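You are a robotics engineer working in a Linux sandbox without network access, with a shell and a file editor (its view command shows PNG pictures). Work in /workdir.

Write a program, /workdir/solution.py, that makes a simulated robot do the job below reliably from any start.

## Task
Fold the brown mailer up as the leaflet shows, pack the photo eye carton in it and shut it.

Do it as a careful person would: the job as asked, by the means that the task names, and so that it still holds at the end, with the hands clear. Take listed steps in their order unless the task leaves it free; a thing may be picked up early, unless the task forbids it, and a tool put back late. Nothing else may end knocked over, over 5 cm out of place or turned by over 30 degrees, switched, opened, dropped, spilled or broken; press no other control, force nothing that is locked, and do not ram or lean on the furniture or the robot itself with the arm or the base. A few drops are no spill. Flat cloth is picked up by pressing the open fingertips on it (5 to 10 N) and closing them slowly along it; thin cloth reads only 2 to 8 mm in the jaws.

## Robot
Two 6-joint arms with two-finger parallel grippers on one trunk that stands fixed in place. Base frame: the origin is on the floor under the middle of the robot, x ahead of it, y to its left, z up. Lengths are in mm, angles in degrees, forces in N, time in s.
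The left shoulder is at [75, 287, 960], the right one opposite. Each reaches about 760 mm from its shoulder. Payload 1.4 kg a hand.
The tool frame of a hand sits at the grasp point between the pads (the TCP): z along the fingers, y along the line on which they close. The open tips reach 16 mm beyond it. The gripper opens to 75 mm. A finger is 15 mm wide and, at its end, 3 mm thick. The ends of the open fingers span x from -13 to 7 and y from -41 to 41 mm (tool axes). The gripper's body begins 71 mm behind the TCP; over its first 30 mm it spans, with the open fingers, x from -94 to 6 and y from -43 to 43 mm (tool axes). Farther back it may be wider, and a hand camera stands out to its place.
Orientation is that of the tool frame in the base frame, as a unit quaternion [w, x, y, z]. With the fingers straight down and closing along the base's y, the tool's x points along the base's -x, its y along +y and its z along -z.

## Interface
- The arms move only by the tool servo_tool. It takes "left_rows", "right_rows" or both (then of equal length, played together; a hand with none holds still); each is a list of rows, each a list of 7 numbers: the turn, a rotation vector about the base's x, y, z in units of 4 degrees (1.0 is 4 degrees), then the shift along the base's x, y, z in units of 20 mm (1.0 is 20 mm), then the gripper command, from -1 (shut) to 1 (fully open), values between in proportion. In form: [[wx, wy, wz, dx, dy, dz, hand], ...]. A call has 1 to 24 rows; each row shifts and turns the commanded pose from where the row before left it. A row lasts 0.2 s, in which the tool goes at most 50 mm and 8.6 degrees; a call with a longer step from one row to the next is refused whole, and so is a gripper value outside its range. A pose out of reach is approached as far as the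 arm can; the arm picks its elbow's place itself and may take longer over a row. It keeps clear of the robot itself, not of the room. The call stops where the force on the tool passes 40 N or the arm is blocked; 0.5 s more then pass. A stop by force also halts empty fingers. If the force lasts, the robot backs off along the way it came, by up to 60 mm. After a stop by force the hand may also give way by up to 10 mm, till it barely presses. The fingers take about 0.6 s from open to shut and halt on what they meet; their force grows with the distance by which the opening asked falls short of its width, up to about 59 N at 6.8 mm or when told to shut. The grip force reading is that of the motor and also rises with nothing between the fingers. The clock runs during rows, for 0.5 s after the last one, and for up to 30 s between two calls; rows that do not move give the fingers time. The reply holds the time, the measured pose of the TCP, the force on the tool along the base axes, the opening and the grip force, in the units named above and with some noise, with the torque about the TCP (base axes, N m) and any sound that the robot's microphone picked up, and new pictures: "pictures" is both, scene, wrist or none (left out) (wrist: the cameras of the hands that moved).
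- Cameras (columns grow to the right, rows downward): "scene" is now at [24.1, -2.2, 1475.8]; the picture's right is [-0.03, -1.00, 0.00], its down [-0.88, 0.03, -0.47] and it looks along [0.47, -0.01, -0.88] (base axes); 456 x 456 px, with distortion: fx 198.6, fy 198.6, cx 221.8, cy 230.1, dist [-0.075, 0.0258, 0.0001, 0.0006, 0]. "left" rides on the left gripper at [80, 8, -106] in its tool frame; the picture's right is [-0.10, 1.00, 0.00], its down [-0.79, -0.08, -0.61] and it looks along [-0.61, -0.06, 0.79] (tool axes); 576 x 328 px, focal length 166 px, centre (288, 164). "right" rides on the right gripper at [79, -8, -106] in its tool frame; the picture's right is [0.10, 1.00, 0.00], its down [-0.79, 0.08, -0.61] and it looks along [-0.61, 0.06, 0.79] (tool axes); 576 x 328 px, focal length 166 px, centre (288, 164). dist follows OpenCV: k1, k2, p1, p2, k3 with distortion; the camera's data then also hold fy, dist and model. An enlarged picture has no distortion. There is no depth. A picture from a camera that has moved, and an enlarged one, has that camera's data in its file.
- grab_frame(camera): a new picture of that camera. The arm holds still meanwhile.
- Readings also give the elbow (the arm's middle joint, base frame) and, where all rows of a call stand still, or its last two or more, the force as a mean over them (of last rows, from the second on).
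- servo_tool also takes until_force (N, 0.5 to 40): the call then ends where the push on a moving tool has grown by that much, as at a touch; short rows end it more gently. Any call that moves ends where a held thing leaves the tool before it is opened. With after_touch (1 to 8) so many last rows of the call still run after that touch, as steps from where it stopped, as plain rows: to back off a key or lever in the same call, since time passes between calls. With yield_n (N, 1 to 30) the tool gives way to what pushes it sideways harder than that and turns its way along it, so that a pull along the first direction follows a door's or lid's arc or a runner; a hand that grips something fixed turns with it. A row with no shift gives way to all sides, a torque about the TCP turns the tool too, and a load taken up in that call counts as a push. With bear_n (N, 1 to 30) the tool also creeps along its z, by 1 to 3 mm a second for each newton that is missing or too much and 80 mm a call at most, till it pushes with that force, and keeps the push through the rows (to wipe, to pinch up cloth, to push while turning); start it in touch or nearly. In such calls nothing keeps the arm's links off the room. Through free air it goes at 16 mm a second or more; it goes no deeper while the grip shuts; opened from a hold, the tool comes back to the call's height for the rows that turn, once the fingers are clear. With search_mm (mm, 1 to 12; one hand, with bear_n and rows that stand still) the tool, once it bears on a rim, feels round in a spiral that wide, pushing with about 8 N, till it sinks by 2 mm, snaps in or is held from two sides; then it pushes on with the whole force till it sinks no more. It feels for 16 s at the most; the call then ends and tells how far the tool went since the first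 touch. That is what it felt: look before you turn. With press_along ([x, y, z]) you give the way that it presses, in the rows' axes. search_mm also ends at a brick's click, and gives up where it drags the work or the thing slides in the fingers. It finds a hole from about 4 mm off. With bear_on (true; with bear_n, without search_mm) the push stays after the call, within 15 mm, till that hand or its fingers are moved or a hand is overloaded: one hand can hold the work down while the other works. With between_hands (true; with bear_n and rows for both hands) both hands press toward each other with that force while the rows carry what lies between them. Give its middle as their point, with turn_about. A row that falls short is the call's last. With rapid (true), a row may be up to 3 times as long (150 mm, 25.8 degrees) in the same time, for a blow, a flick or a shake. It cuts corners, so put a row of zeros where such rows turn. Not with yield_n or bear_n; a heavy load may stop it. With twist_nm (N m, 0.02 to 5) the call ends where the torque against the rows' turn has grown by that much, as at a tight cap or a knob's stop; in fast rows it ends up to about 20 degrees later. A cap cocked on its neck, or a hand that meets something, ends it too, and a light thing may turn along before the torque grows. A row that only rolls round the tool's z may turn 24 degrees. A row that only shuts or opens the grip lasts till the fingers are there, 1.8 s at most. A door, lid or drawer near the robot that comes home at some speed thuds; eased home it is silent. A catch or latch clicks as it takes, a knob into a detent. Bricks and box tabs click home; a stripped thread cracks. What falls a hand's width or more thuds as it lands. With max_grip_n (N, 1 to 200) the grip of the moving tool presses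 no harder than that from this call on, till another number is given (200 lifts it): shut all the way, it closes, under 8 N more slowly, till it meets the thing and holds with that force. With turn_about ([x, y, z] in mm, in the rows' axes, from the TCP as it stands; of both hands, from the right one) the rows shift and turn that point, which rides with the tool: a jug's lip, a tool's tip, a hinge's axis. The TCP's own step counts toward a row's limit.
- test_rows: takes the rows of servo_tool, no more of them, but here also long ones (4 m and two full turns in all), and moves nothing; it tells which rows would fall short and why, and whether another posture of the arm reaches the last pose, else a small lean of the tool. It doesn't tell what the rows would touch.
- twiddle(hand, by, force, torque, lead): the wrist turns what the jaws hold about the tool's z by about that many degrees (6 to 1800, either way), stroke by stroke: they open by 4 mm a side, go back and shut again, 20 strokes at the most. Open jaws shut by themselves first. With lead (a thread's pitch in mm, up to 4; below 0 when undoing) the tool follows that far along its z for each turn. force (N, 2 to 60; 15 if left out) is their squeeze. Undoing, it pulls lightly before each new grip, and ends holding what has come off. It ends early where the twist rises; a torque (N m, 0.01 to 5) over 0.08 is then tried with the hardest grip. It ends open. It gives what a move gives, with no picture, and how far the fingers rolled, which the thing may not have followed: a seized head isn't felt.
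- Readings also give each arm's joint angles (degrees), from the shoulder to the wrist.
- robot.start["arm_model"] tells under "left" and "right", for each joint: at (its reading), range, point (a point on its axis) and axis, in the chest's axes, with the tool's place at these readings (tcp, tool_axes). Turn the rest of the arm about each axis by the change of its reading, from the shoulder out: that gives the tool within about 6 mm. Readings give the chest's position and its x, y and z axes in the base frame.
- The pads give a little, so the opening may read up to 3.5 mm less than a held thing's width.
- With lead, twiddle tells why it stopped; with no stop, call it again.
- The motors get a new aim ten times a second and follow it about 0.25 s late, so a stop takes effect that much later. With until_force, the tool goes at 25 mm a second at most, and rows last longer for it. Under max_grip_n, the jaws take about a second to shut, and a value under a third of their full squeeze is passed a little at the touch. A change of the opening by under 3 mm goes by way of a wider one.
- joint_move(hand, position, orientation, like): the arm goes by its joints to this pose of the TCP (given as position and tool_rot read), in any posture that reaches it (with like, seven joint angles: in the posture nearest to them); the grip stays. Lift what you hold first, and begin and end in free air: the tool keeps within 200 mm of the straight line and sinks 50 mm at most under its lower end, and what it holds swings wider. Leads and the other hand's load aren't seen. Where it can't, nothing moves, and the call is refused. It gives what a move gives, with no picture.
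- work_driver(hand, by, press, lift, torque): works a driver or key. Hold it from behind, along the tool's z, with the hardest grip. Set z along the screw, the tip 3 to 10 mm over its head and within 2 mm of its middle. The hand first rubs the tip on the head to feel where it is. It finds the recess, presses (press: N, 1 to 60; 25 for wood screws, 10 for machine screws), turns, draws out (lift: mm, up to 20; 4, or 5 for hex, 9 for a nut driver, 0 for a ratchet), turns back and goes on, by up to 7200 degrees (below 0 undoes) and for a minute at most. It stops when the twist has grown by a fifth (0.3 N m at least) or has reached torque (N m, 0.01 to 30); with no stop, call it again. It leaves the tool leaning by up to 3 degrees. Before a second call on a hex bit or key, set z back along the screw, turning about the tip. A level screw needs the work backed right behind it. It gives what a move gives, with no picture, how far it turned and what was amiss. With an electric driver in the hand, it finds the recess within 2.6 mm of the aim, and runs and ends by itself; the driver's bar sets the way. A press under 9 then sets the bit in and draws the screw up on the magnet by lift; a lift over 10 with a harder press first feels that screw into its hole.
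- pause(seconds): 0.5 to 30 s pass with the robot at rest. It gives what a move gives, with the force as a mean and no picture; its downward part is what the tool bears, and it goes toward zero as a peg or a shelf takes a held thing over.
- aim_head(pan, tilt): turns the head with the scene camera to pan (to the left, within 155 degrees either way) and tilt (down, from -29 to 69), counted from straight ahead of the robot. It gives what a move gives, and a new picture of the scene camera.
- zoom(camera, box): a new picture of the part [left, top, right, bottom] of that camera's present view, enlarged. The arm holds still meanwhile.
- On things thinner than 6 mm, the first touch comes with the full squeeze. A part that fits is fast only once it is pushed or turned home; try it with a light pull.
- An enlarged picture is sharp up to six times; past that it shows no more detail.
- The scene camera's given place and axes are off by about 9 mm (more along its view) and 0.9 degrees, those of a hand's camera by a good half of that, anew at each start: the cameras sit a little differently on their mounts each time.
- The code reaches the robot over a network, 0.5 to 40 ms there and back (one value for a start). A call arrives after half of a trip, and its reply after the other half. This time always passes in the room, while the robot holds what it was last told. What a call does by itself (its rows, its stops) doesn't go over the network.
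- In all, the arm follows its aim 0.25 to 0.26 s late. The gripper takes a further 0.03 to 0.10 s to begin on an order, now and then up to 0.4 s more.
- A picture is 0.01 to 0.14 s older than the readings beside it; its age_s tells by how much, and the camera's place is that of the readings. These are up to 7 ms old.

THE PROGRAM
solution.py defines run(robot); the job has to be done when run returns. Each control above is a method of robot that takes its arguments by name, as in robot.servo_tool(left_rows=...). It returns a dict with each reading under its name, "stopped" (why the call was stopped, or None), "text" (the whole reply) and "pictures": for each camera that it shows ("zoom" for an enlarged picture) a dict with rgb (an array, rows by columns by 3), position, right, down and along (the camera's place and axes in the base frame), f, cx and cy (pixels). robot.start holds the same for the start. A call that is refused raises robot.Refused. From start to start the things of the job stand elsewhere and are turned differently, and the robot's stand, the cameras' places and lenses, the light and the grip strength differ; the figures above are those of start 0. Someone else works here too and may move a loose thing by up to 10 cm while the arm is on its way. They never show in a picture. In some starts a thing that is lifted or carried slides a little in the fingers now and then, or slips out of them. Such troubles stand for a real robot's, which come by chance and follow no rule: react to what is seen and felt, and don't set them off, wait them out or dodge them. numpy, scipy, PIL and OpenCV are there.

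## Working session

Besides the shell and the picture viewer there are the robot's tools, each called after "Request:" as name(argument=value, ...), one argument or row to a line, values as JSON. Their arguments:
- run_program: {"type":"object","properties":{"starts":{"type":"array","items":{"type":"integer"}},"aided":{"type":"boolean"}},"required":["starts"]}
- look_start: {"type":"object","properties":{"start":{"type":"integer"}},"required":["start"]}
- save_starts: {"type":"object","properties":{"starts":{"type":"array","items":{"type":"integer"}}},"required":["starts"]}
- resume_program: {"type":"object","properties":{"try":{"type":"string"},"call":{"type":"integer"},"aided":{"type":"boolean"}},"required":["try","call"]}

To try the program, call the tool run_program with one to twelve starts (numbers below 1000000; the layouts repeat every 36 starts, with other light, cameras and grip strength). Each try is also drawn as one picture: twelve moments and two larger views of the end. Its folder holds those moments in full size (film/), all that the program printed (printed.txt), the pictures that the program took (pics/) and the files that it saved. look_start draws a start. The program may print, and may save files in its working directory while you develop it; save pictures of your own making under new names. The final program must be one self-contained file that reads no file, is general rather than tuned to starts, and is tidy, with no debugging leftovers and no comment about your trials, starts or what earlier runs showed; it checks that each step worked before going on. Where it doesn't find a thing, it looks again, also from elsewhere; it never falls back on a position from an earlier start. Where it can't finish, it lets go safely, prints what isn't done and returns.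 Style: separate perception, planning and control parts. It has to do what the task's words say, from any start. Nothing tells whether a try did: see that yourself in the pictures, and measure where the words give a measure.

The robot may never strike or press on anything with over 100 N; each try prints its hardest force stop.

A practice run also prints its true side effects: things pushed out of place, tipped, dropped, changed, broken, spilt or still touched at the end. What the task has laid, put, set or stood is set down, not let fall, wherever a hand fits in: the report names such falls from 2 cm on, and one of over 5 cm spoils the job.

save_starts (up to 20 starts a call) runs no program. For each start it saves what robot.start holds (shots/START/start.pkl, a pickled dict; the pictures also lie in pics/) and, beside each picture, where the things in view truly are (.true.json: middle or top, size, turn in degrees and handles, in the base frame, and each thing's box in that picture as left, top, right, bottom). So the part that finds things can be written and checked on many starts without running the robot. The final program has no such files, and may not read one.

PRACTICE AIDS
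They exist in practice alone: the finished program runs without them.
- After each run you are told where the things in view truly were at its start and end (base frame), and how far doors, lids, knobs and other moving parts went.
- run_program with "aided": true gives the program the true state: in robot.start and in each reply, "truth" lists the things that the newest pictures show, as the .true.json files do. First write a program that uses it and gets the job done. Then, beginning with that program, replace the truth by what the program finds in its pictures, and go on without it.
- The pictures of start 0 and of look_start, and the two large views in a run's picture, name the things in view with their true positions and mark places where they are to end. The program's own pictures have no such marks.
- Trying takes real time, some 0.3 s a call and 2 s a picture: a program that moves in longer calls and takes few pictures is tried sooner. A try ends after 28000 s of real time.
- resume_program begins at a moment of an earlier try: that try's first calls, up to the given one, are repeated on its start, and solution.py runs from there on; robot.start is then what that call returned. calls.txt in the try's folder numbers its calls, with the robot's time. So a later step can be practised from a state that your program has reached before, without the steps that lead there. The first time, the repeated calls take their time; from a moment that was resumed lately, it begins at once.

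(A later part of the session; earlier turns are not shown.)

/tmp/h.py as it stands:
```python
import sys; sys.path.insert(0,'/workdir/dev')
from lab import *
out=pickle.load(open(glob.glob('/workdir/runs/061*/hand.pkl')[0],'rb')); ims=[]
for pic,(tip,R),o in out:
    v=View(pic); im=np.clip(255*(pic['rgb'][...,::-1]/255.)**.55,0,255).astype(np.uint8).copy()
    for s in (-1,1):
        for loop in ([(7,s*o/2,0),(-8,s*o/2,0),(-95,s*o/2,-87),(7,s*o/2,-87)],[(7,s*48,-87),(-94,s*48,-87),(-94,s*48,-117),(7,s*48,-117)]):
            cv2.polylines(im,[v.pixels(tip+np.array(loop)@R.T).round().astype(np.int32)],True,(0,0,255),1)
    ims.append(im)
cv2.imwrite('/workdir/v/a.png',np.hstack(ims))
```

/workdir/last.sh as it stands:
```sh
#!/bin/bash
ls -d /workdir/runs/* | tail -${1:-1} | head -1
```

Request:
resume_program(
  try="runs/117_start14",
  call=190,
  aided=true,
)

```text
start 14: the program ran to its end; ended at 371 s after 42 calls; force stops 0; side effects: none; picture: runs/121_start14/film.png
truly, at the start (base frame, mm): brown mailer middle [382.0, 86.0, 731.0], turned -81.0 degrees; photo eye carton middle [549.0, -175.0, 743.0], turned 117.0 degrees; brown mailer inside top [386.0, 86.0, 733.0], turned -81.0 degrees; brown mailer left front ear middle [283.0, 185.0, 731.0], turned to -0.0 degrees (shut 90.0, open 0.0); brown mailer front wall middle [301.0, 72.0, 731.0], turned to 0.0 degrees (shut 90.0, open 0.0); brown mailer left outer wall middle [363.0, 204.0, 731.0], turned to -0.0 degrees (shut 90.0, open 0.0); brown mailer left wall top middle [358.0, 233.0, 731.0], turned to 0.0 degrees (shut 90.0, open 0.0); brown mailer left inner wall middle [353.0, 262.0, 731.0], turned to 0.0 degrees (shut 90.0, open 0.0); brown mailer left back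 ear middle [444.0, 212.0, 731.0], turned to 0.0 degrees (shut 90.0, open 0.0); brown mailer back wall middle [465.0, 99.0, 731.0], turned to -0.0 degrees (shut 90.0, open 0.0); brown mailer right front ear middle [321.0, -41.0, 731.0], turned to -0.0 degrees (shut 90.0, open 0.0); brown mailer right outer wall middle [402.0, -33.0, 731.0], turned to -0.0 degrees (shut 90.0, open 0.0); brown mailer left lid wing middle [529.0, 212.0, 731.0], turned to 0.0 degrees (shut 90.0, open 0.0); brown mailer right wall top middle [407.0, -62.0, 731.0], turned to 0.0 degrees (shut 90.0, open 0.0); brown mailer right back ear middle [482.0, -14.0, 731.0], turned to 0.0 degrees (shut 90.0, open 0.0); brown mailer lid middle [545.0, 112.0, 731.0], turned to -0.0 degrees (shut 90.0, open 0.0)
truly, at the end (base frame, mm): brown mailer middle [379.0, 30.0, 731.0], turned -58.0 degrees; photo eye carton middle [556.0, -173.0, 743.0], turned 109.0 degrees; brown mailer inside top [382.0, 32.0, 733.0], turned -58.0 degrees; brown mailer left inner wall middle [284.0, 182.0, 732.0], turned to -0.0 degrees (shut 90.0, open 0.0); brown mailer left lid wing middle [381.0, 151.0, 840.0], turned to 1.2 degrees (shut 90.0, open 0.0); brown mailer left wall top middle [300.0, 157.0, 732.0], turned to 0.3 degrees (shut 90.0, open 0.0); brown mailer left back ear middle [375.0, 161.0, 756.0], turned to -17.0 degrees (shut 90.0, open 0.0); leaflet middle [595.0, 368.0, 863.0], turned -39.0 degrees; brown mailer right front ear middle [380.0, -104.0, 753.0], turned to -1.0 degrees (shut 90.0, open 0.0); brown mailer left outer wall middle [315.0, 132.0, 732.0], turned to 0.2 degrees (shut 90.0, open 0.0); brown mailer left front ear middle [259.0, 90.0, 753.0], turned to 0.0 degrees (shut 90.0,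 open 0.0)
truly, parts that move: brown mailer left front ear turns from 90 (shut) to 0 (open) degrees: -0 at the start, -0 to -0 on the way, 0 at the end; brown mailer front wall turns from 90 (shut) to 0 (open) degrees: 0 at the start, 0 to 103.9 on the way, 58 at the end; brown mailer left outer wall turns from 90 (shut) to 0 (open) degrees: -0 at the start, -0 to 0.2 on the way, 0.2 at the end; brown mailer left wall top turns from 90 (shut) to 0 (open) degrees: 0 at the start, 0 to 0.3 on the way, 0.3 at the end; brown mailer left inner wall turns from 90 (shut) to 0 (open) degrees: 0 at the start, 0 to 0 on the way, -0 at the end; brown mailer left back ear turns from 90 (shut) to 0 (open) degrees: 0 at the start, -17.1 to 0 on the way, -17 at the end; brown mailer back wall turns from 90 (shut) to 0 (open) degrees: -0 at the start, -0 to 87.3 on the way, 84.7 at the end; brown mailer right front ear turns from 90 (shut) to 0 (open) degrees: -0 at the start, -1 to -0 on the way, -1 at the end
```

```bash
cd /workdir; cat $(./last.sh)/log.txt | cut -c1-150
```

```text
== #190 raise_front t0
 #191 r [ 64.1 -51.9  24.2] e [ 0.5  0.6 -0.4] 2d o2.3 g53 f11 F=101 dM[1.3 0.5]-0
 #193 r [ 63.1 -68.5  23.1] e [-0.5 -0.3  1.3] 3d o2.3 g53 f4 F=61 dM[1.7 0.5]-1
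 #195 l [105.7   4.4  94.2] e [ 5.7 -7.6 -5.8] 2d o0.0 g0 f3 F=61 dM[1.9 0.2]-1
 #199 l [37.  14.7 13.3] e [-1.  -0.3 -0.7] 0d o0.0 g0 f3 
 #200 l [38.6 13.   3.7] e [ 0.6 -2.   1.7] 0d o0.0 g0 f9 F=61 dM[ 2.5 -0.1]-0
 #202 l [39.3  9.5  1.9] e [ 1.3 -5.5 -0.1] 1d o0.0 g0 f15 F=61 dM[ 2.5 -0.1]-0
 #204 r [ 64.  -98.6  53.5] e [ 0.3 -5.8 -6. ] 3d o20.0 g0 f4 F=47 dM[ 2.5 -0.1]-0
 #211 r [  81.9 -102.9   23.4] e [ 1.9 -5.6 -5.6] 3d o0.0 g41 f3 
 #212 r [ 82.  -62.4  39.9] e [ 2.  -9.  -7.8] 4d o0.0 g41 f8 F=93 dM[ 2.5 -0.1]-0
 #214 r [ 81.3 -51.1  22.5] e [  1.3 -23.8 -14.7] 4d o0.0 g41 f11 F=104 dM[2.7 3.2]2
#216 look raise_front 0.86 err[-1.   0.4]-0.3 mv[3. 3.]2 F131/104
 #217 r [ 81.  -79.2   3.9] e [  2.6 -24.2 -18.5] 4d o0.0 g41 f4 F=87 dM[1.  0.3]1
 #219 r [ 80.3 -79.5   2.2] e [  2.  -39.3 -12.5] 8d o0.0 g41 f22 F=94 dM[1.  0.3]1
 #221 r [ 80.8 -80.    2. ] e [  2.4 -40.8 -11.2] 7d o0.0 g41 f25 F=93 dM[1.1 0.5]1
 #223 r [ 79.1 -78.6   3.3] e [  0.7 -37.7 -12.2] 6d o0.0 g41 f11 F=91 dM[1.1 0.5]1
 #225 r [ 81.  -77.1  74.8] e [ 1.  -5.8 -6.2] 4d o0.0 g41 f3 F=58 dM[1.5 2.5]2
 #227 l [41.8 11.4  8.1] e [ 3.8 -3.6 -3.9] 1d o0.0 g0 f4 F=58 dM[1.5 2.5]2
 #229 l [151.9  -2.9  86.2] e [ 1.9 -2.9 -3.8] 1d o0.0 g0 f5 F=58 dM[1.5 2.4]2
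#232 look raise_front 0.76 err[-0.6  0.2]-0.6 mv[1. 3.]2 F58/? LF-5/0 RF2/-1
Trouble in the step "stand the front wall up": the front wall does not stand.
GAVE UP stand the front wall up Lo=0 Lt=0 Li=-0 Ri=0 LF=0 LB=-17 Ro=0 Rt=0 F=58 B=85 lid=0 Lw=1 RF=-1 RB=-17 flap=0 Rw=1
track 0.0
calls 232 real 47s cpu 3s sim 371s
```

```bash
cd /workdir; ls; wc -l src/*.py; cat solution.py
```

```text
build.py
data
dev
last.sh
pics
runs
sh2.sh
shots
show.sh
solution.py
src
start0
sum.sh
tools
v
   107 src/a_geom.py
   164 src/b_card.py
   139 src/c_arm.py
   354 src/d_see.py
   574 src/e_strokes.py
   259 src/f_places.py
   223 src/g_ctl.py
   447 src/h_job.py
  2267 total
import sys; sys.path.insert(0,'/workdir/dev')
from h import *
def run(robot):
    pick(robot,('117_start14',190,dict(peek=('raise_front',),only=('F','RF'),stop='tuck_ears_l')),
      ('117_start0',342,dict(peek=('fold_wing_l',),only=('Lw','lid','B'),stop='fold_wing_r')),
      ('117_start4',197,dict(peek=('lock_side_l',),only=('F','B','Lo','Lt','Li','LF','LB'),stop='tuck_ears_r')),tries=1)
REVISED LAW: unbroken crease stiff (~15Nmm/deg/180mm, breaks at ~12deg/180Nmm), broken crease SOFT k~1.44 (0.008/mm), friction ~3deg, rest~.6*(max-24)+3.5 ; lid crease stays straight when pushing lid. 134->63, 91->32 (gravity). Pitch trick works (run 050), push over works (051) but floor tips unless tip slides toward hinge.
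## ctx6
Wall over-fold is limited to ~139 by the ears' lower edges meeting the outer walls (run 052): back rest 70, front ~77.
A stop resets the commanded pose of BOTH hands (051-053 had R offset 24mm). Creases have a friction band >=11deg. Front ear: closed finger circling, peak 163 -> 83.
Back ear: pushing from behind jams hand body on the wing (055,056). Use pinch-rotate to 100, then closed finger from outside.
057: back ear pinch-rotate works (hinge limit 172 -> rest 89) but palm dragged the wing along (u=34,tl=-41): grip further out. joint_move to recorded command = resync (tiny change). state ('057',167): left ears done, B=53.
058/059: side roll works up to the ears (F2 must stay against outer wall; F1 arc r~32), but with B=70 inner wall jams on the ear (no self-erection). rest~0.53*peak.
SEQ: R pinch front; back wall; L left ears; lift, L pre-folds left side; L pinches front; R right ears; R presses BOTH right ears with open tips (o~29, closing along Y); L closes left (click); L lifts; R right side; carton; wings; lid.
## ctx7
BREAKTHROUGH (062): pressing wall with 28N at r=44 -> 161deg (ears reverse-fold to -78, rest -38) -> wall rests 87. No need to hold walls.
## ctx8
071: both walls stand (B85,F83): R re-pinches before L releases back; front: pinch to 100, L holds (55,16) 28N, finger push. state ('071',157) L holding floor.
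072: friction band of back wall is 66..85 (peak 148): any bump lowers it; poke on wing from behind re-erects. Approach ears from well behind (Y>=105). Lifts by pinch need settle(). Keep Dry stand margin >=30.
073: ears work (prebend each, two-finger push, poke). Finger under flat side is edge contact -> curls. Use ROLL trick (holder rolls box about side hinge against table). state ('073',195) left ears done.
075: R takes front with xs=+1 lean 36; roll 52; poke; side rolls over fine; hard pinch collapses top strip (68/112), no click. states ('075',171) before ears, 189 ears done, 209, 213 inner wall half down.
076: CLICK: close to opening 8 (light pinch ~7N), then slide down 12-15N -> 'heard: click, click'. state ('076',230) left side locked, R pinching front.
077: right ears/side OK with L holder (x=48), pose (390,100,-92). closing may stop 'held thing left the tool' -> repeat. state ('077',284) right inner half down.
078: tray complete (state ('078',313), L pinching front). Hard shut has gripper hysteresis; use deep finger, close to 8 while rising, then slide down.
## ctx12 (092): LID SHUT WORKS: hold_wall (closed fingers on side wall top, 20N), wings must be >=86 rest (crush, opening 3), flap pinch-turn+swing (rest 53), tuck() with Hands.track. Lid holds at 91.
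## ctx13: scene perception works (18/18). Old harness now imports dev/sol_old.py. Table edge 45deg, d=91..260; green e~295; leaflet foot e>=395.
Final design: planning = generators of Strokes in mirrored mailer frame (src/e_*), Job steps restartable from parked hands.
```

```bash
cd /workdir; cat src/h_job.py
```

```text
# ----------------------------------------------------------------------------------- the job

WORK_AREA = vec(470, 40, TABLE)
GLANCES = (0, 62), (25, 55), (-25, 55)
LOOSE_CREASES = 'back', 'front', 'left outer', 'right outer'


def require(condition, complaint):
    if not condition:
        raise Failure(complaint)


class Job:
    """The steps of the job. Each one checks its result and can be begun anew with parked hands."""

    def __init__(self, robot):
        self.hands = Hands(robot)
        self.eyes = Eyes(robot, self.hands)
        self.mailer = self.carton = self.planner = self.places = None
        self.holder = self.grip = self.leaning_hand = None
        self.retries = 0
        self.left_to_do = [
            ('find the mailer and the carton', 'survey'), ('learn where the hands are', 'calibrate'),
            ('make room for the work', 'make_room'), ('crease the front and back walls', 'crease_walls'),
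            ('stand the back wall up', 'raise_back'), ('stand the front wall up', 'raise_front'),
            *[(f'{text} on the {hand}', step, hand) for hand in HANDS
              for text, step in (('fold the ears in', 'tuck_ears'), ('lock the side wall', 'lock_side'))],
            ('pack the carton', 'pack'), *[(f'fold the {hand} wing', 'fold_wing', hand) for hand in HANDS],
            ('fold the flap', 'fold_flap'), ('shut the lid', 'shut_lid')]

    def work(self):
        while self.left_to_do:
            self.attempt(*self.left_to_do[0])
            self.left_to_do.pop(0)

    def attempt(self, text, step, *arguments, tries=4):
        for self.retries in range(tries):
            try:
                if self.retries and self.mailer:
                    self.look(search=True)
                return getattr(self, step)(*arguments)
            except Failure as failure:
                print(f'Trouble in the step "{text}": {failure}.')
                self.withdraw()
        raise Failure(text)

    def withdraw(self):
        """Let go of everything and park both hands."""
        for hand in sorted(HANDS, key=lambda hand: hand in (self.holder, self.leaning_hand)):
            for shift in (None, (20, 0, 80), (60, 50 * -SIGN[hand], 40), None):
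                try:
                    self.hands.back_off(hand, shift)
                    self.hands.park(hand)
                    break
                except Failure:
                    continue
        self.holder = self.leaning_hand = None

    def play(self, *strokes):
        self.hands.play(placed(chain(*strokes), self.mailer.place))

    def own_tip(self, hand):
        return self.mailer.place.local(self.hands.tip(hand)) * vec(SIGN[hand], 1, 1)

    # Looking

    def fits(self, expected, doubtful, search):
        """Fits of the mailer's model, ever less trusting: as expected, with loose creases, anywhere near."""
        start, changed = self.mailer.bent(expected), tuple(expected)
        loose = [name for name in NAMES if name.split()[-1] in CREASE_SCAN and name in (*LOOSE_CREASES, *changed, *doubtful)]
        if not search:
            view = self.eyes.scene(np.vstack([start.points(), self.mailer.points()]), 30)
            yield measure_mailer(view, start, changed, doubtful)
            yield measure_mailer(view, self.mailer, changed, loose)
        wide = self.eyes.scene(start.points(), 140)
        for shape, scanned in ((start, doubtful), (self.mailer, loose)):
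            shape = search_mailer(wide, shape, 130, np.arange(-45, 46, 5))
            yield measure_mailer(self.eyes.scene(shape.points(), 30), shape, changed, scanned)

    def look(self, expected=None, doubtful=(), search=False):
        """Measure the mailer anew, starting from the expected angles; doubtful creases are scanned."""
        best, top = None, 0.15
        for mailer, quality in self.fits(expected or {}, doubtful, search):
            if quality > top:
                best, top = mailer, quality + 0.06
            if top > 0.66:
                break
        require(best, 'the mailer does not look as it should')
        self.mailer = best

    def find_blank(self):
        wide = self.eyes.scene(WORK_AREA[None], 520)
        mailer = search_mailer(wide, Mailer(Place(*WORK_AREA[:2], 0), {}), 330, np.arange(-180, 180, 5))
        close = self.eyes.scene(mailer.points(), 45)
        mailer, _ = fit_mailer(close, mailer, {})
        found = locate_camera(close, mailer.place, vec(12, 12, 12, 0.9, 0.9, 0.9))
        if found:
            self.eyes.learn(found[0])
            self.mailer = mailer
        return found

    def find_carton(self, floor=0.0):
        """Find the yellow carton: where it was, then on the whole table, then with the head turned."""
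        home = self.hands.reply['head pan, tilt']
        for glance in ('near', 'wide', *GLANCES[1:]):
            if glance in GLANCES:
                self.eyes.aim(*glance)
            near = glance == 'near' and self.carton
            view = self.eyes.scene(self.carton.corners(), 130) if near else self.eyes.scene(WORK_AREA[None], 620)
            carton, miss = find_carton(view, view.yellow, floor)
            if carton and (not near or miss > 2.5):
                view = self.eyes.scene(carton.corners(), 70)
                carton, miss = find_carton(view, view.yellow, floor)
            if glance in GLANCES:
                self.eyes.aim(*home)
            if miss < 6:
                self.carton = carton
                return
        raise Failure('the photo eye carton is not to be seen')

    def survey(self):
        self.hands.park(*HANDS)
        for glance in (None, *GLANCES):
            if glance:
                self.eyes.aim(*glance)
            if self.find_blank():
                break
        require(self.mailer, 'the mailer is not to be seen')
        wide = self.eyes.scene(self.mailer.place.world([(0, 0, 0)]) + vec(110, -60, 0), 470)
        edge, (green, _) = find_edge(wide, self.mailer.place), find_carton(wide, wide.green)
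        require(edge, 'the edge of the table is not to be seen')
        self.planner = Planner(self.hands.arms, edge, find_leaflet(wide, self.mailer, edge), [green] if green else [])
        self.find_carton()

    def calibrate(self, chosen=slice(None)):
        """Fit each arm's errors to what its camera sees of the flat blank."""
        for hand, arm in self.hands.arms.items():
            place, sightings = self.mailer.place, []
            for goal in list(self.planner.lookouts(hand, place))[chosen]:
                self.hands.play([stroke(hand, goal, speed=35, spin=7), stroke(hand, goal)])
                view, mount = self.eyes.wrist(hand)
                found = locate_camera(view, place, vec(15, 15, 15, 4, 4, 4))
                if found:
                    weight = np.linalg.inv(np.linalg.cholesky(found[1] + np.diag(vec(0.5, 0.5, 0.4, 0.09, 0.09, 0.08) ** 2)))
                    sightings.append(Sighting(self.hands.joints(hand), self.hands.lead(hand), mount, view.position,
                                              view.rot, weight))
                    arm.learn(arm.sightings + sightings)
            self.hands.play([stroke(hand, raised(self.hands.goal[hand], 70), speed=35)])
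            self.hands.park(hand)
            self.look()
            unmoved = np.abs(self.mailer.place.values() - place.values()).max() < 2.5
            arm.sightings += sightings if unmoved else []
            arm.learn(arm.sightings)
            require(len(arm.sightings) >= 4, 'the hand did not get enough views of the blank')

    # Sliding and holding

    def slide_carton(self, target):
        start = self.carton.place
        outline = self.carton._replace(place=Place(0, 0, 0)).shell() - TABLE * EZ
        route = self.planner.route(outline, start, target)
        paths = {'right': self.planner.pressing('right', route, (0, 0, self.carton.size[2]), 24, force=5)[0]}
        self.hands.hover(paths, 90, 45)
        view, _ = self.eyes.wrist('right')
        seen, _ = find_carton(view, view.yellow)
        if seen and np.linalg.norm(seen.place.origin - start.origin) < 15:
            self.hands.drag(paths)
        else:
            self.hands.hover(paths, 90)
        self.hands.park('right')
        self.find_carton()

    def make_room(self):
        """Plan the places of the work, and slide the carton aside if it is in their way."""
        for _ in range(3):
            self.places, margin = self.planner.places(self.mailer.place, [self.carton])
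            if margin > 0.75:
                return
            places, better = self.planner.places(self.mailer.place, [])
            if better < margin + 0.2:
                return
            shapes = [self.mailer] + [Mailer(places[name], stage.angles) for name, stage in self.planner.stages.items()]
            self.slide_carton(self.planner.spare_spot(self.carton, np.vstack([shape.points(RIM[::3]) for shape in shapes])))
        self.places, _ = self.planner.places(self.mailer.place, [self.carton])

    def slide_to_edge(self):
        """Slide the blank till its front wall overhangs the table."""
        target = self.places['scoop']
        for _ in range(6):
            start = self.mailer.place
            rim = self.planner.edge.beyond(start.world((SCOOP_GRIP.x, -109.3, 0)))
            if abs(rim + OVERHANG) < 7 and np.abs((start.values() - target.values()) * vec(1, 1, 4)).max() < 18:
                return
            route = self.planner.route(card_points(self.mailer.angles, RIM[::4]), start, target, [self.carton])
            paths = self.planner.drag_blank(route, [self.carton])
            self.hands.hover(paths, 100, 30)
            self.look()
            if np.linalg.norm(self.mailer.place.origin - start.origin) < 12:
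                self.hands.drag(paths)
                self.mailer = self.mailer._replace(place=target)
            else:
                self.hands.hover(paths, 100)
            self.hands.park(*HANDS)
            self.look(search=True)
        raise Failure('the blank does not slide to the edge')

    def check_grip(self):
        """Make sure that the holder still pinches the front wall, and note where."""
        rot, shift = panel_poses(self.mailer.angles)['front']
        x, y, z = (self.own_tip(self.holder) - shift) @ rot
        require(0.8 < self.hands.opening(self.holder) < 5 and abs(z) < 8 and -104 < y < -66,
                'the front wall is not between the fingers')
        self.grip = self.grip._replace(x=x, y=y)

    def let_go(self):
        hand = self.holder or self.leaning_hand
        if hand:
            self.play(leave_front(hand, self.grip, self.mailer.angle('front')) if self.holder else leave_wall(hand))
            self.holder = self.leaning_hand = None
            self.hands.park(hand)

    def pinch_front(self, hand, stage):
        """Get the front wall between the fingers; a flat one is scooped up at the table's edge."""
        self.let_go()
        self.look()
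        self.grip, angle = SCOOP_GRIP if stage == 'walls' else HOLD_GRIP[hand], self.mailer.angle('front')
        if angle < 38:
            self.slide_to_edge()
            if abs(self.mailer.angle('back')) + abs(angle) < 5:
                self.calibrate(slice(1, None, 2))
                self.slide_to_edge()
            self.holder = hand
            self.play(scoop_front())
            self.look({'front': 52})
        else:
            self.holder, end = hand, 90 if angle > 70 else angle
            self.play(take_front(hand, self.grip, angle), [stroke(hand, front_grip(self.grip, end, 6))])
            self.look({'front': end})
        self.check_grip()

    def bring(self, stage, hand):
        """Hold the mailer by its front wall at the place of a stage."""
        if self.holder != hand:
            self.pinch_front(hand, stage)
        start, target = self.mailer.place, self.places[stage]
        if np.abs((start.values() - target.values()) * vec(1, 1, 3)).max() > 16:
            angle = 55 if self.mailer.angle('front') < 75 else 90
            self.hands.park(OTHER[hand])
            hold = front_grip(self.grip, angle)
            outline = card_points(self.mailer.angles, RIM[::4])
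            self.hands.play(carry(hand, hold, self.planner.route(outline, start, target, [self.carton], hand, hold)))
            self.mailer = self.mailer._replace(place=target)
            self.look({'front': angle - 1})
            self.check_grip()

    def lean_on(self, hand):
        """Hold the tray by a side wall at its last place."""
        if self.leaning_hand != hand:
            self.let_go()
            self.hands.park(*HANDS)
            self.look()
            self.leaning_hand = hand
            self.play(hold_wall(hand))
            self.look()
            require(abs(self.own_tip(hand)[2] - WALL_HOLD[hand].tip[2]) < 7, 'the hand has missed the side wall')

    # Folding

    def crease_walls(self):
        self.bring('walls', 'right')
        self.play(pitch_floor(self.grip))
        self.look({'front': 70, 'back': 30}, ['back'])
        require(self.mailer.angle('back') > 15, 'the back wall is not creased')
        self.check_grip()

    def raise_back(self):
        self.bring('walls', 'right')
        self.play(push_back_over(self.grip, self.mailer.angle('back')))
        self.play(crush_back(self.grip, self.own_tip('left')))
        self.look({'front': 92, 'back': 85, 'left back ear': -20, 'right back ear': -20}, ['back'])
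        require(self.mailer.angle('back') > 72, 'the back wall does not stand')
        self.check_grip()

    def raise_front(self):
        self.bring('walls', 'right')
        self.play(push_front_over(self.grip))
        self.holder = None
        self.look({'front': 130})
        self.play(crush_front(self.own_tip('right')))
        self.hands.park(*HANDS)
        ears = [f'{hand} front ear' for hand in HANDS]
        self.look({'front': 85, **dict.fromkeys(ears, -12)}, ['front', *ears])
        require(self.mailer.angle('front') > 69, 'the front wall does not stand')

    def tuck_ears(self, hand):
        ears = [f'{hand} {wall} ear' for wall in ('front', 'back')]
        self.bring(hand, OTHER[hand])
        self.play(fold_ears(hand, self.mailer.angle(ears[0])))
        self.look({ear: 80 for ear in ears}, ['back', *ears])
        require(min(map(self.mailer.angle, ears)) > 55, 'an ear sticks out')
        self.check_grip()

    def lock_side(self, hand):
        outer, clicks = f'{hand} outer', self.hands.clicks
        self.bring(hand, OTHER[hand])
        if self.mailer.angle(outer) < 12:
            self.play(roll_box(self.holder, self.grip))
            self.look({outer: 21}, [outer])
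            self.check_grip()
            require(self.mailer.angle(outer) > 12, 'the side wall is not creased')
        if self.mailer.angle(f'{hand} inner') < 30:
            self.play(raise_side(hand), stand_lid_up(hand), bend_side_in(hand))
        else:
            self.play(regain_side(hand))
        self.mailer = self.mailer.bent(side_angles(hand, locked=False))
        self.play(roll_side_in(hand))
        for move in (squeeze_side, rub_side_down) * 4:
            if self.hands.clicks == clicks:
                self.play(move(hand, self.own_tip(hand)[2]))
        self.play(leave_side(hand))
        self.look({**side_angles(hand, self.hands.clicks > clicks), 'back': 85}, [outer])
        if self.hands.clicks == clicks and self.mailer.angle(outer) > 80:
            self.play(press_side_top(hand))
            self.look(side_angles(hand, self.hands.clicks > clicks), [outer])
        require(self.hands.clicks > clicks and self.mailer.angle(outer) > 80, 'the tabs have not clicked home')

    # Packing and shutting

    def carton_is_packed(self):
        view = self.eyes.scene(self.mailer.points(), 30)
        carton, miss = find_carton(view, view.yellow, 2 * HALF)
        return carton and miss < 8 and (np.abs(self.mailer.place.local(carton.corners()))[:, :2] < (92, 62)).all()

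    def reach_carton(self):
        """Bring the open hand over the carton; gives the goals to grip it, carry it and set it down."""
        for need in (0.25, -0.1, -0.5, -1, -1):
            self.find_carton()
            grip, drop, margin = self.planner.transfer(self.carton, self.mailer)
            via, room = self.planner.carrying(grip, drop, self.mailer)
            if min(margin, room) < need:
                self.slide_carton(self.planner.spare_spot(self.carton, self.mailer.points(RIM[::3]), 470))
                continue
            self.hands.play([stroke('right', raised(grip, 70), speed=30, spin=8, settle=3)])
            view, _ = self.eyes.wrist('right')
            seen, miss = find_carton(view, view.yellow)
            if miss < 10 and np.linalg.norm(seen.place.origin - self.carton.place.origin) < 12:
                return moved(grip, *(seen.place.origin - self.carton.place.origin)), via, drop
            self.hands.park('right')
        raise Failure('the hand does not get at the carton')

    def pack(self):
        def held():
            return self.hands.opening('right') > width - 4.5

        if self.holder:
            self.bring('lid', self.holder)
            self.let_go()
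        self.hands.park(*HANDS)
        self.look()
        if self.carton_is_packed():
            return
        grip, via, drop = self.reach_carton()
        drop, width = to_own(drop, self.mailer.place, 'right'), self.carton.size[1]
        way = way_into_tray(drop)
        try:
            self.hands.play(grip_carton(grip, width, via))
            self.look()
            require(held(), 'the carton is not between the fingers')
            self.play(lower_carton(way, drop, width))
            require(self.own_tip('right')[2] < drop.tip[2] + 16, 'the carton does not go down into the tray')
        except Failure:
            if held():
                now = self.hands.anchor('right')._replace(force=NO_FORCE)
                self.hands.play(lower_carton([raised(now, TABLE + 85 - now.tip[2]), raised(via, 30)], grip, width))
                self.hands.play(leave_carton(grip))
            raise
        self.play(leave_carton(drop, way[::-1]))
        self.hands.park('right')
        self.look()
        require(self.carton_is_packed(), 'the carton does not lie in the tray')

    def lid_angles(self):
        return {name: self.mailer.angle(name) for name in ('back', 'lid')}

    def lid_tilt(self):
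        """How far the lid leans forward: 0 when it stands upright, 90 when it is shut."""
        return sum(self.lid_angles().values()) - 90

    def fold_wing(self, hand):
        wing = f'{hand} wing'
        self.lean_on(OTHER[hand])
        self.look(doubtful=[wing])
        if self.mailer.angle(wing) < 25:
            self.play(bend_wing(hand, self.lid_angles()))
        if self.mailer.angle(wing) < 85:
            self.play(crush_wing(hand, self.lid_angles(), max(self.mailer.angle(wing), 47)))
            self.hands.park(hand)
            self.look({wing: 92}, [wing])
        require(self.mailer.angle(wing) > 81 - 2 * self.retries, 'the wing sticks out')

    def fold_flap(self):
        self.lean_on('left')
        self.play(bend_flap('right', self.lid_angles(), max(self.mailer.angle('flap'), 0)))
        self.hands.park('right')
        self.look({'flap': 56, 'lid': 3, 'back': 87}, ['lid'])
        require(self.mailer.angle('flap') > 35, 'the flap is not creased')

    def prepare_lid(self):
        """After a failure: see how the lid stands, and fold again what has sprung back."""
        self.look(doubtful=['lid', 'flap', *[f'{hand} wing' for hand in HANDS]])
        if self.lid_tilt() < 30:
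            for hand in HANDS:
                if self.mailer.angle(f'{hand} wing') < 85:
                    self.fold_wing(hand)
            self.mailer = self.mailer.bent({'flap': np.clip(self.mailer.angle('flap'), 35, 55)})
            self.fold_flap()

    def shut_lid(self):
        def now():
            return to_own(self.hands.anchor('right'), self.mailer.place, 'right')

        if self.retries:
            self.prepare_lid()
        self.lean_on('left')
        if self.lid_tilt() < 66:
            self.play(lower_lid('right', self.lid_tilt(), self.mailer.angle('flap')))
            self.play(enter_flap('right', now()))
            across = now()
            self.play(release_flap('right', across), press_lid('right', lid_hold(across)[1]))
        else:
            self.play(reach_lid('right', self.lid_tilt()), press_lid('right'))
        self.hands.park('right')
        self.let_go()
        self.look({'back': 90, 'lid': 90, 'flap': 90}, ['lid'])
        require(self.lid_tilt() > 85, 'the lid does not stay shut')


def run(robot):
    job = Job(robot)
    try:
        job.work()
        print('The mailer is folded, packed and shut.')
    except (Failure, robot.Refused) as trouble:
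        job.withdraw()
        print(f'Gave up ({trouble}). Not done:', '; '.join(step[0] for step in job.left_to_do))
```

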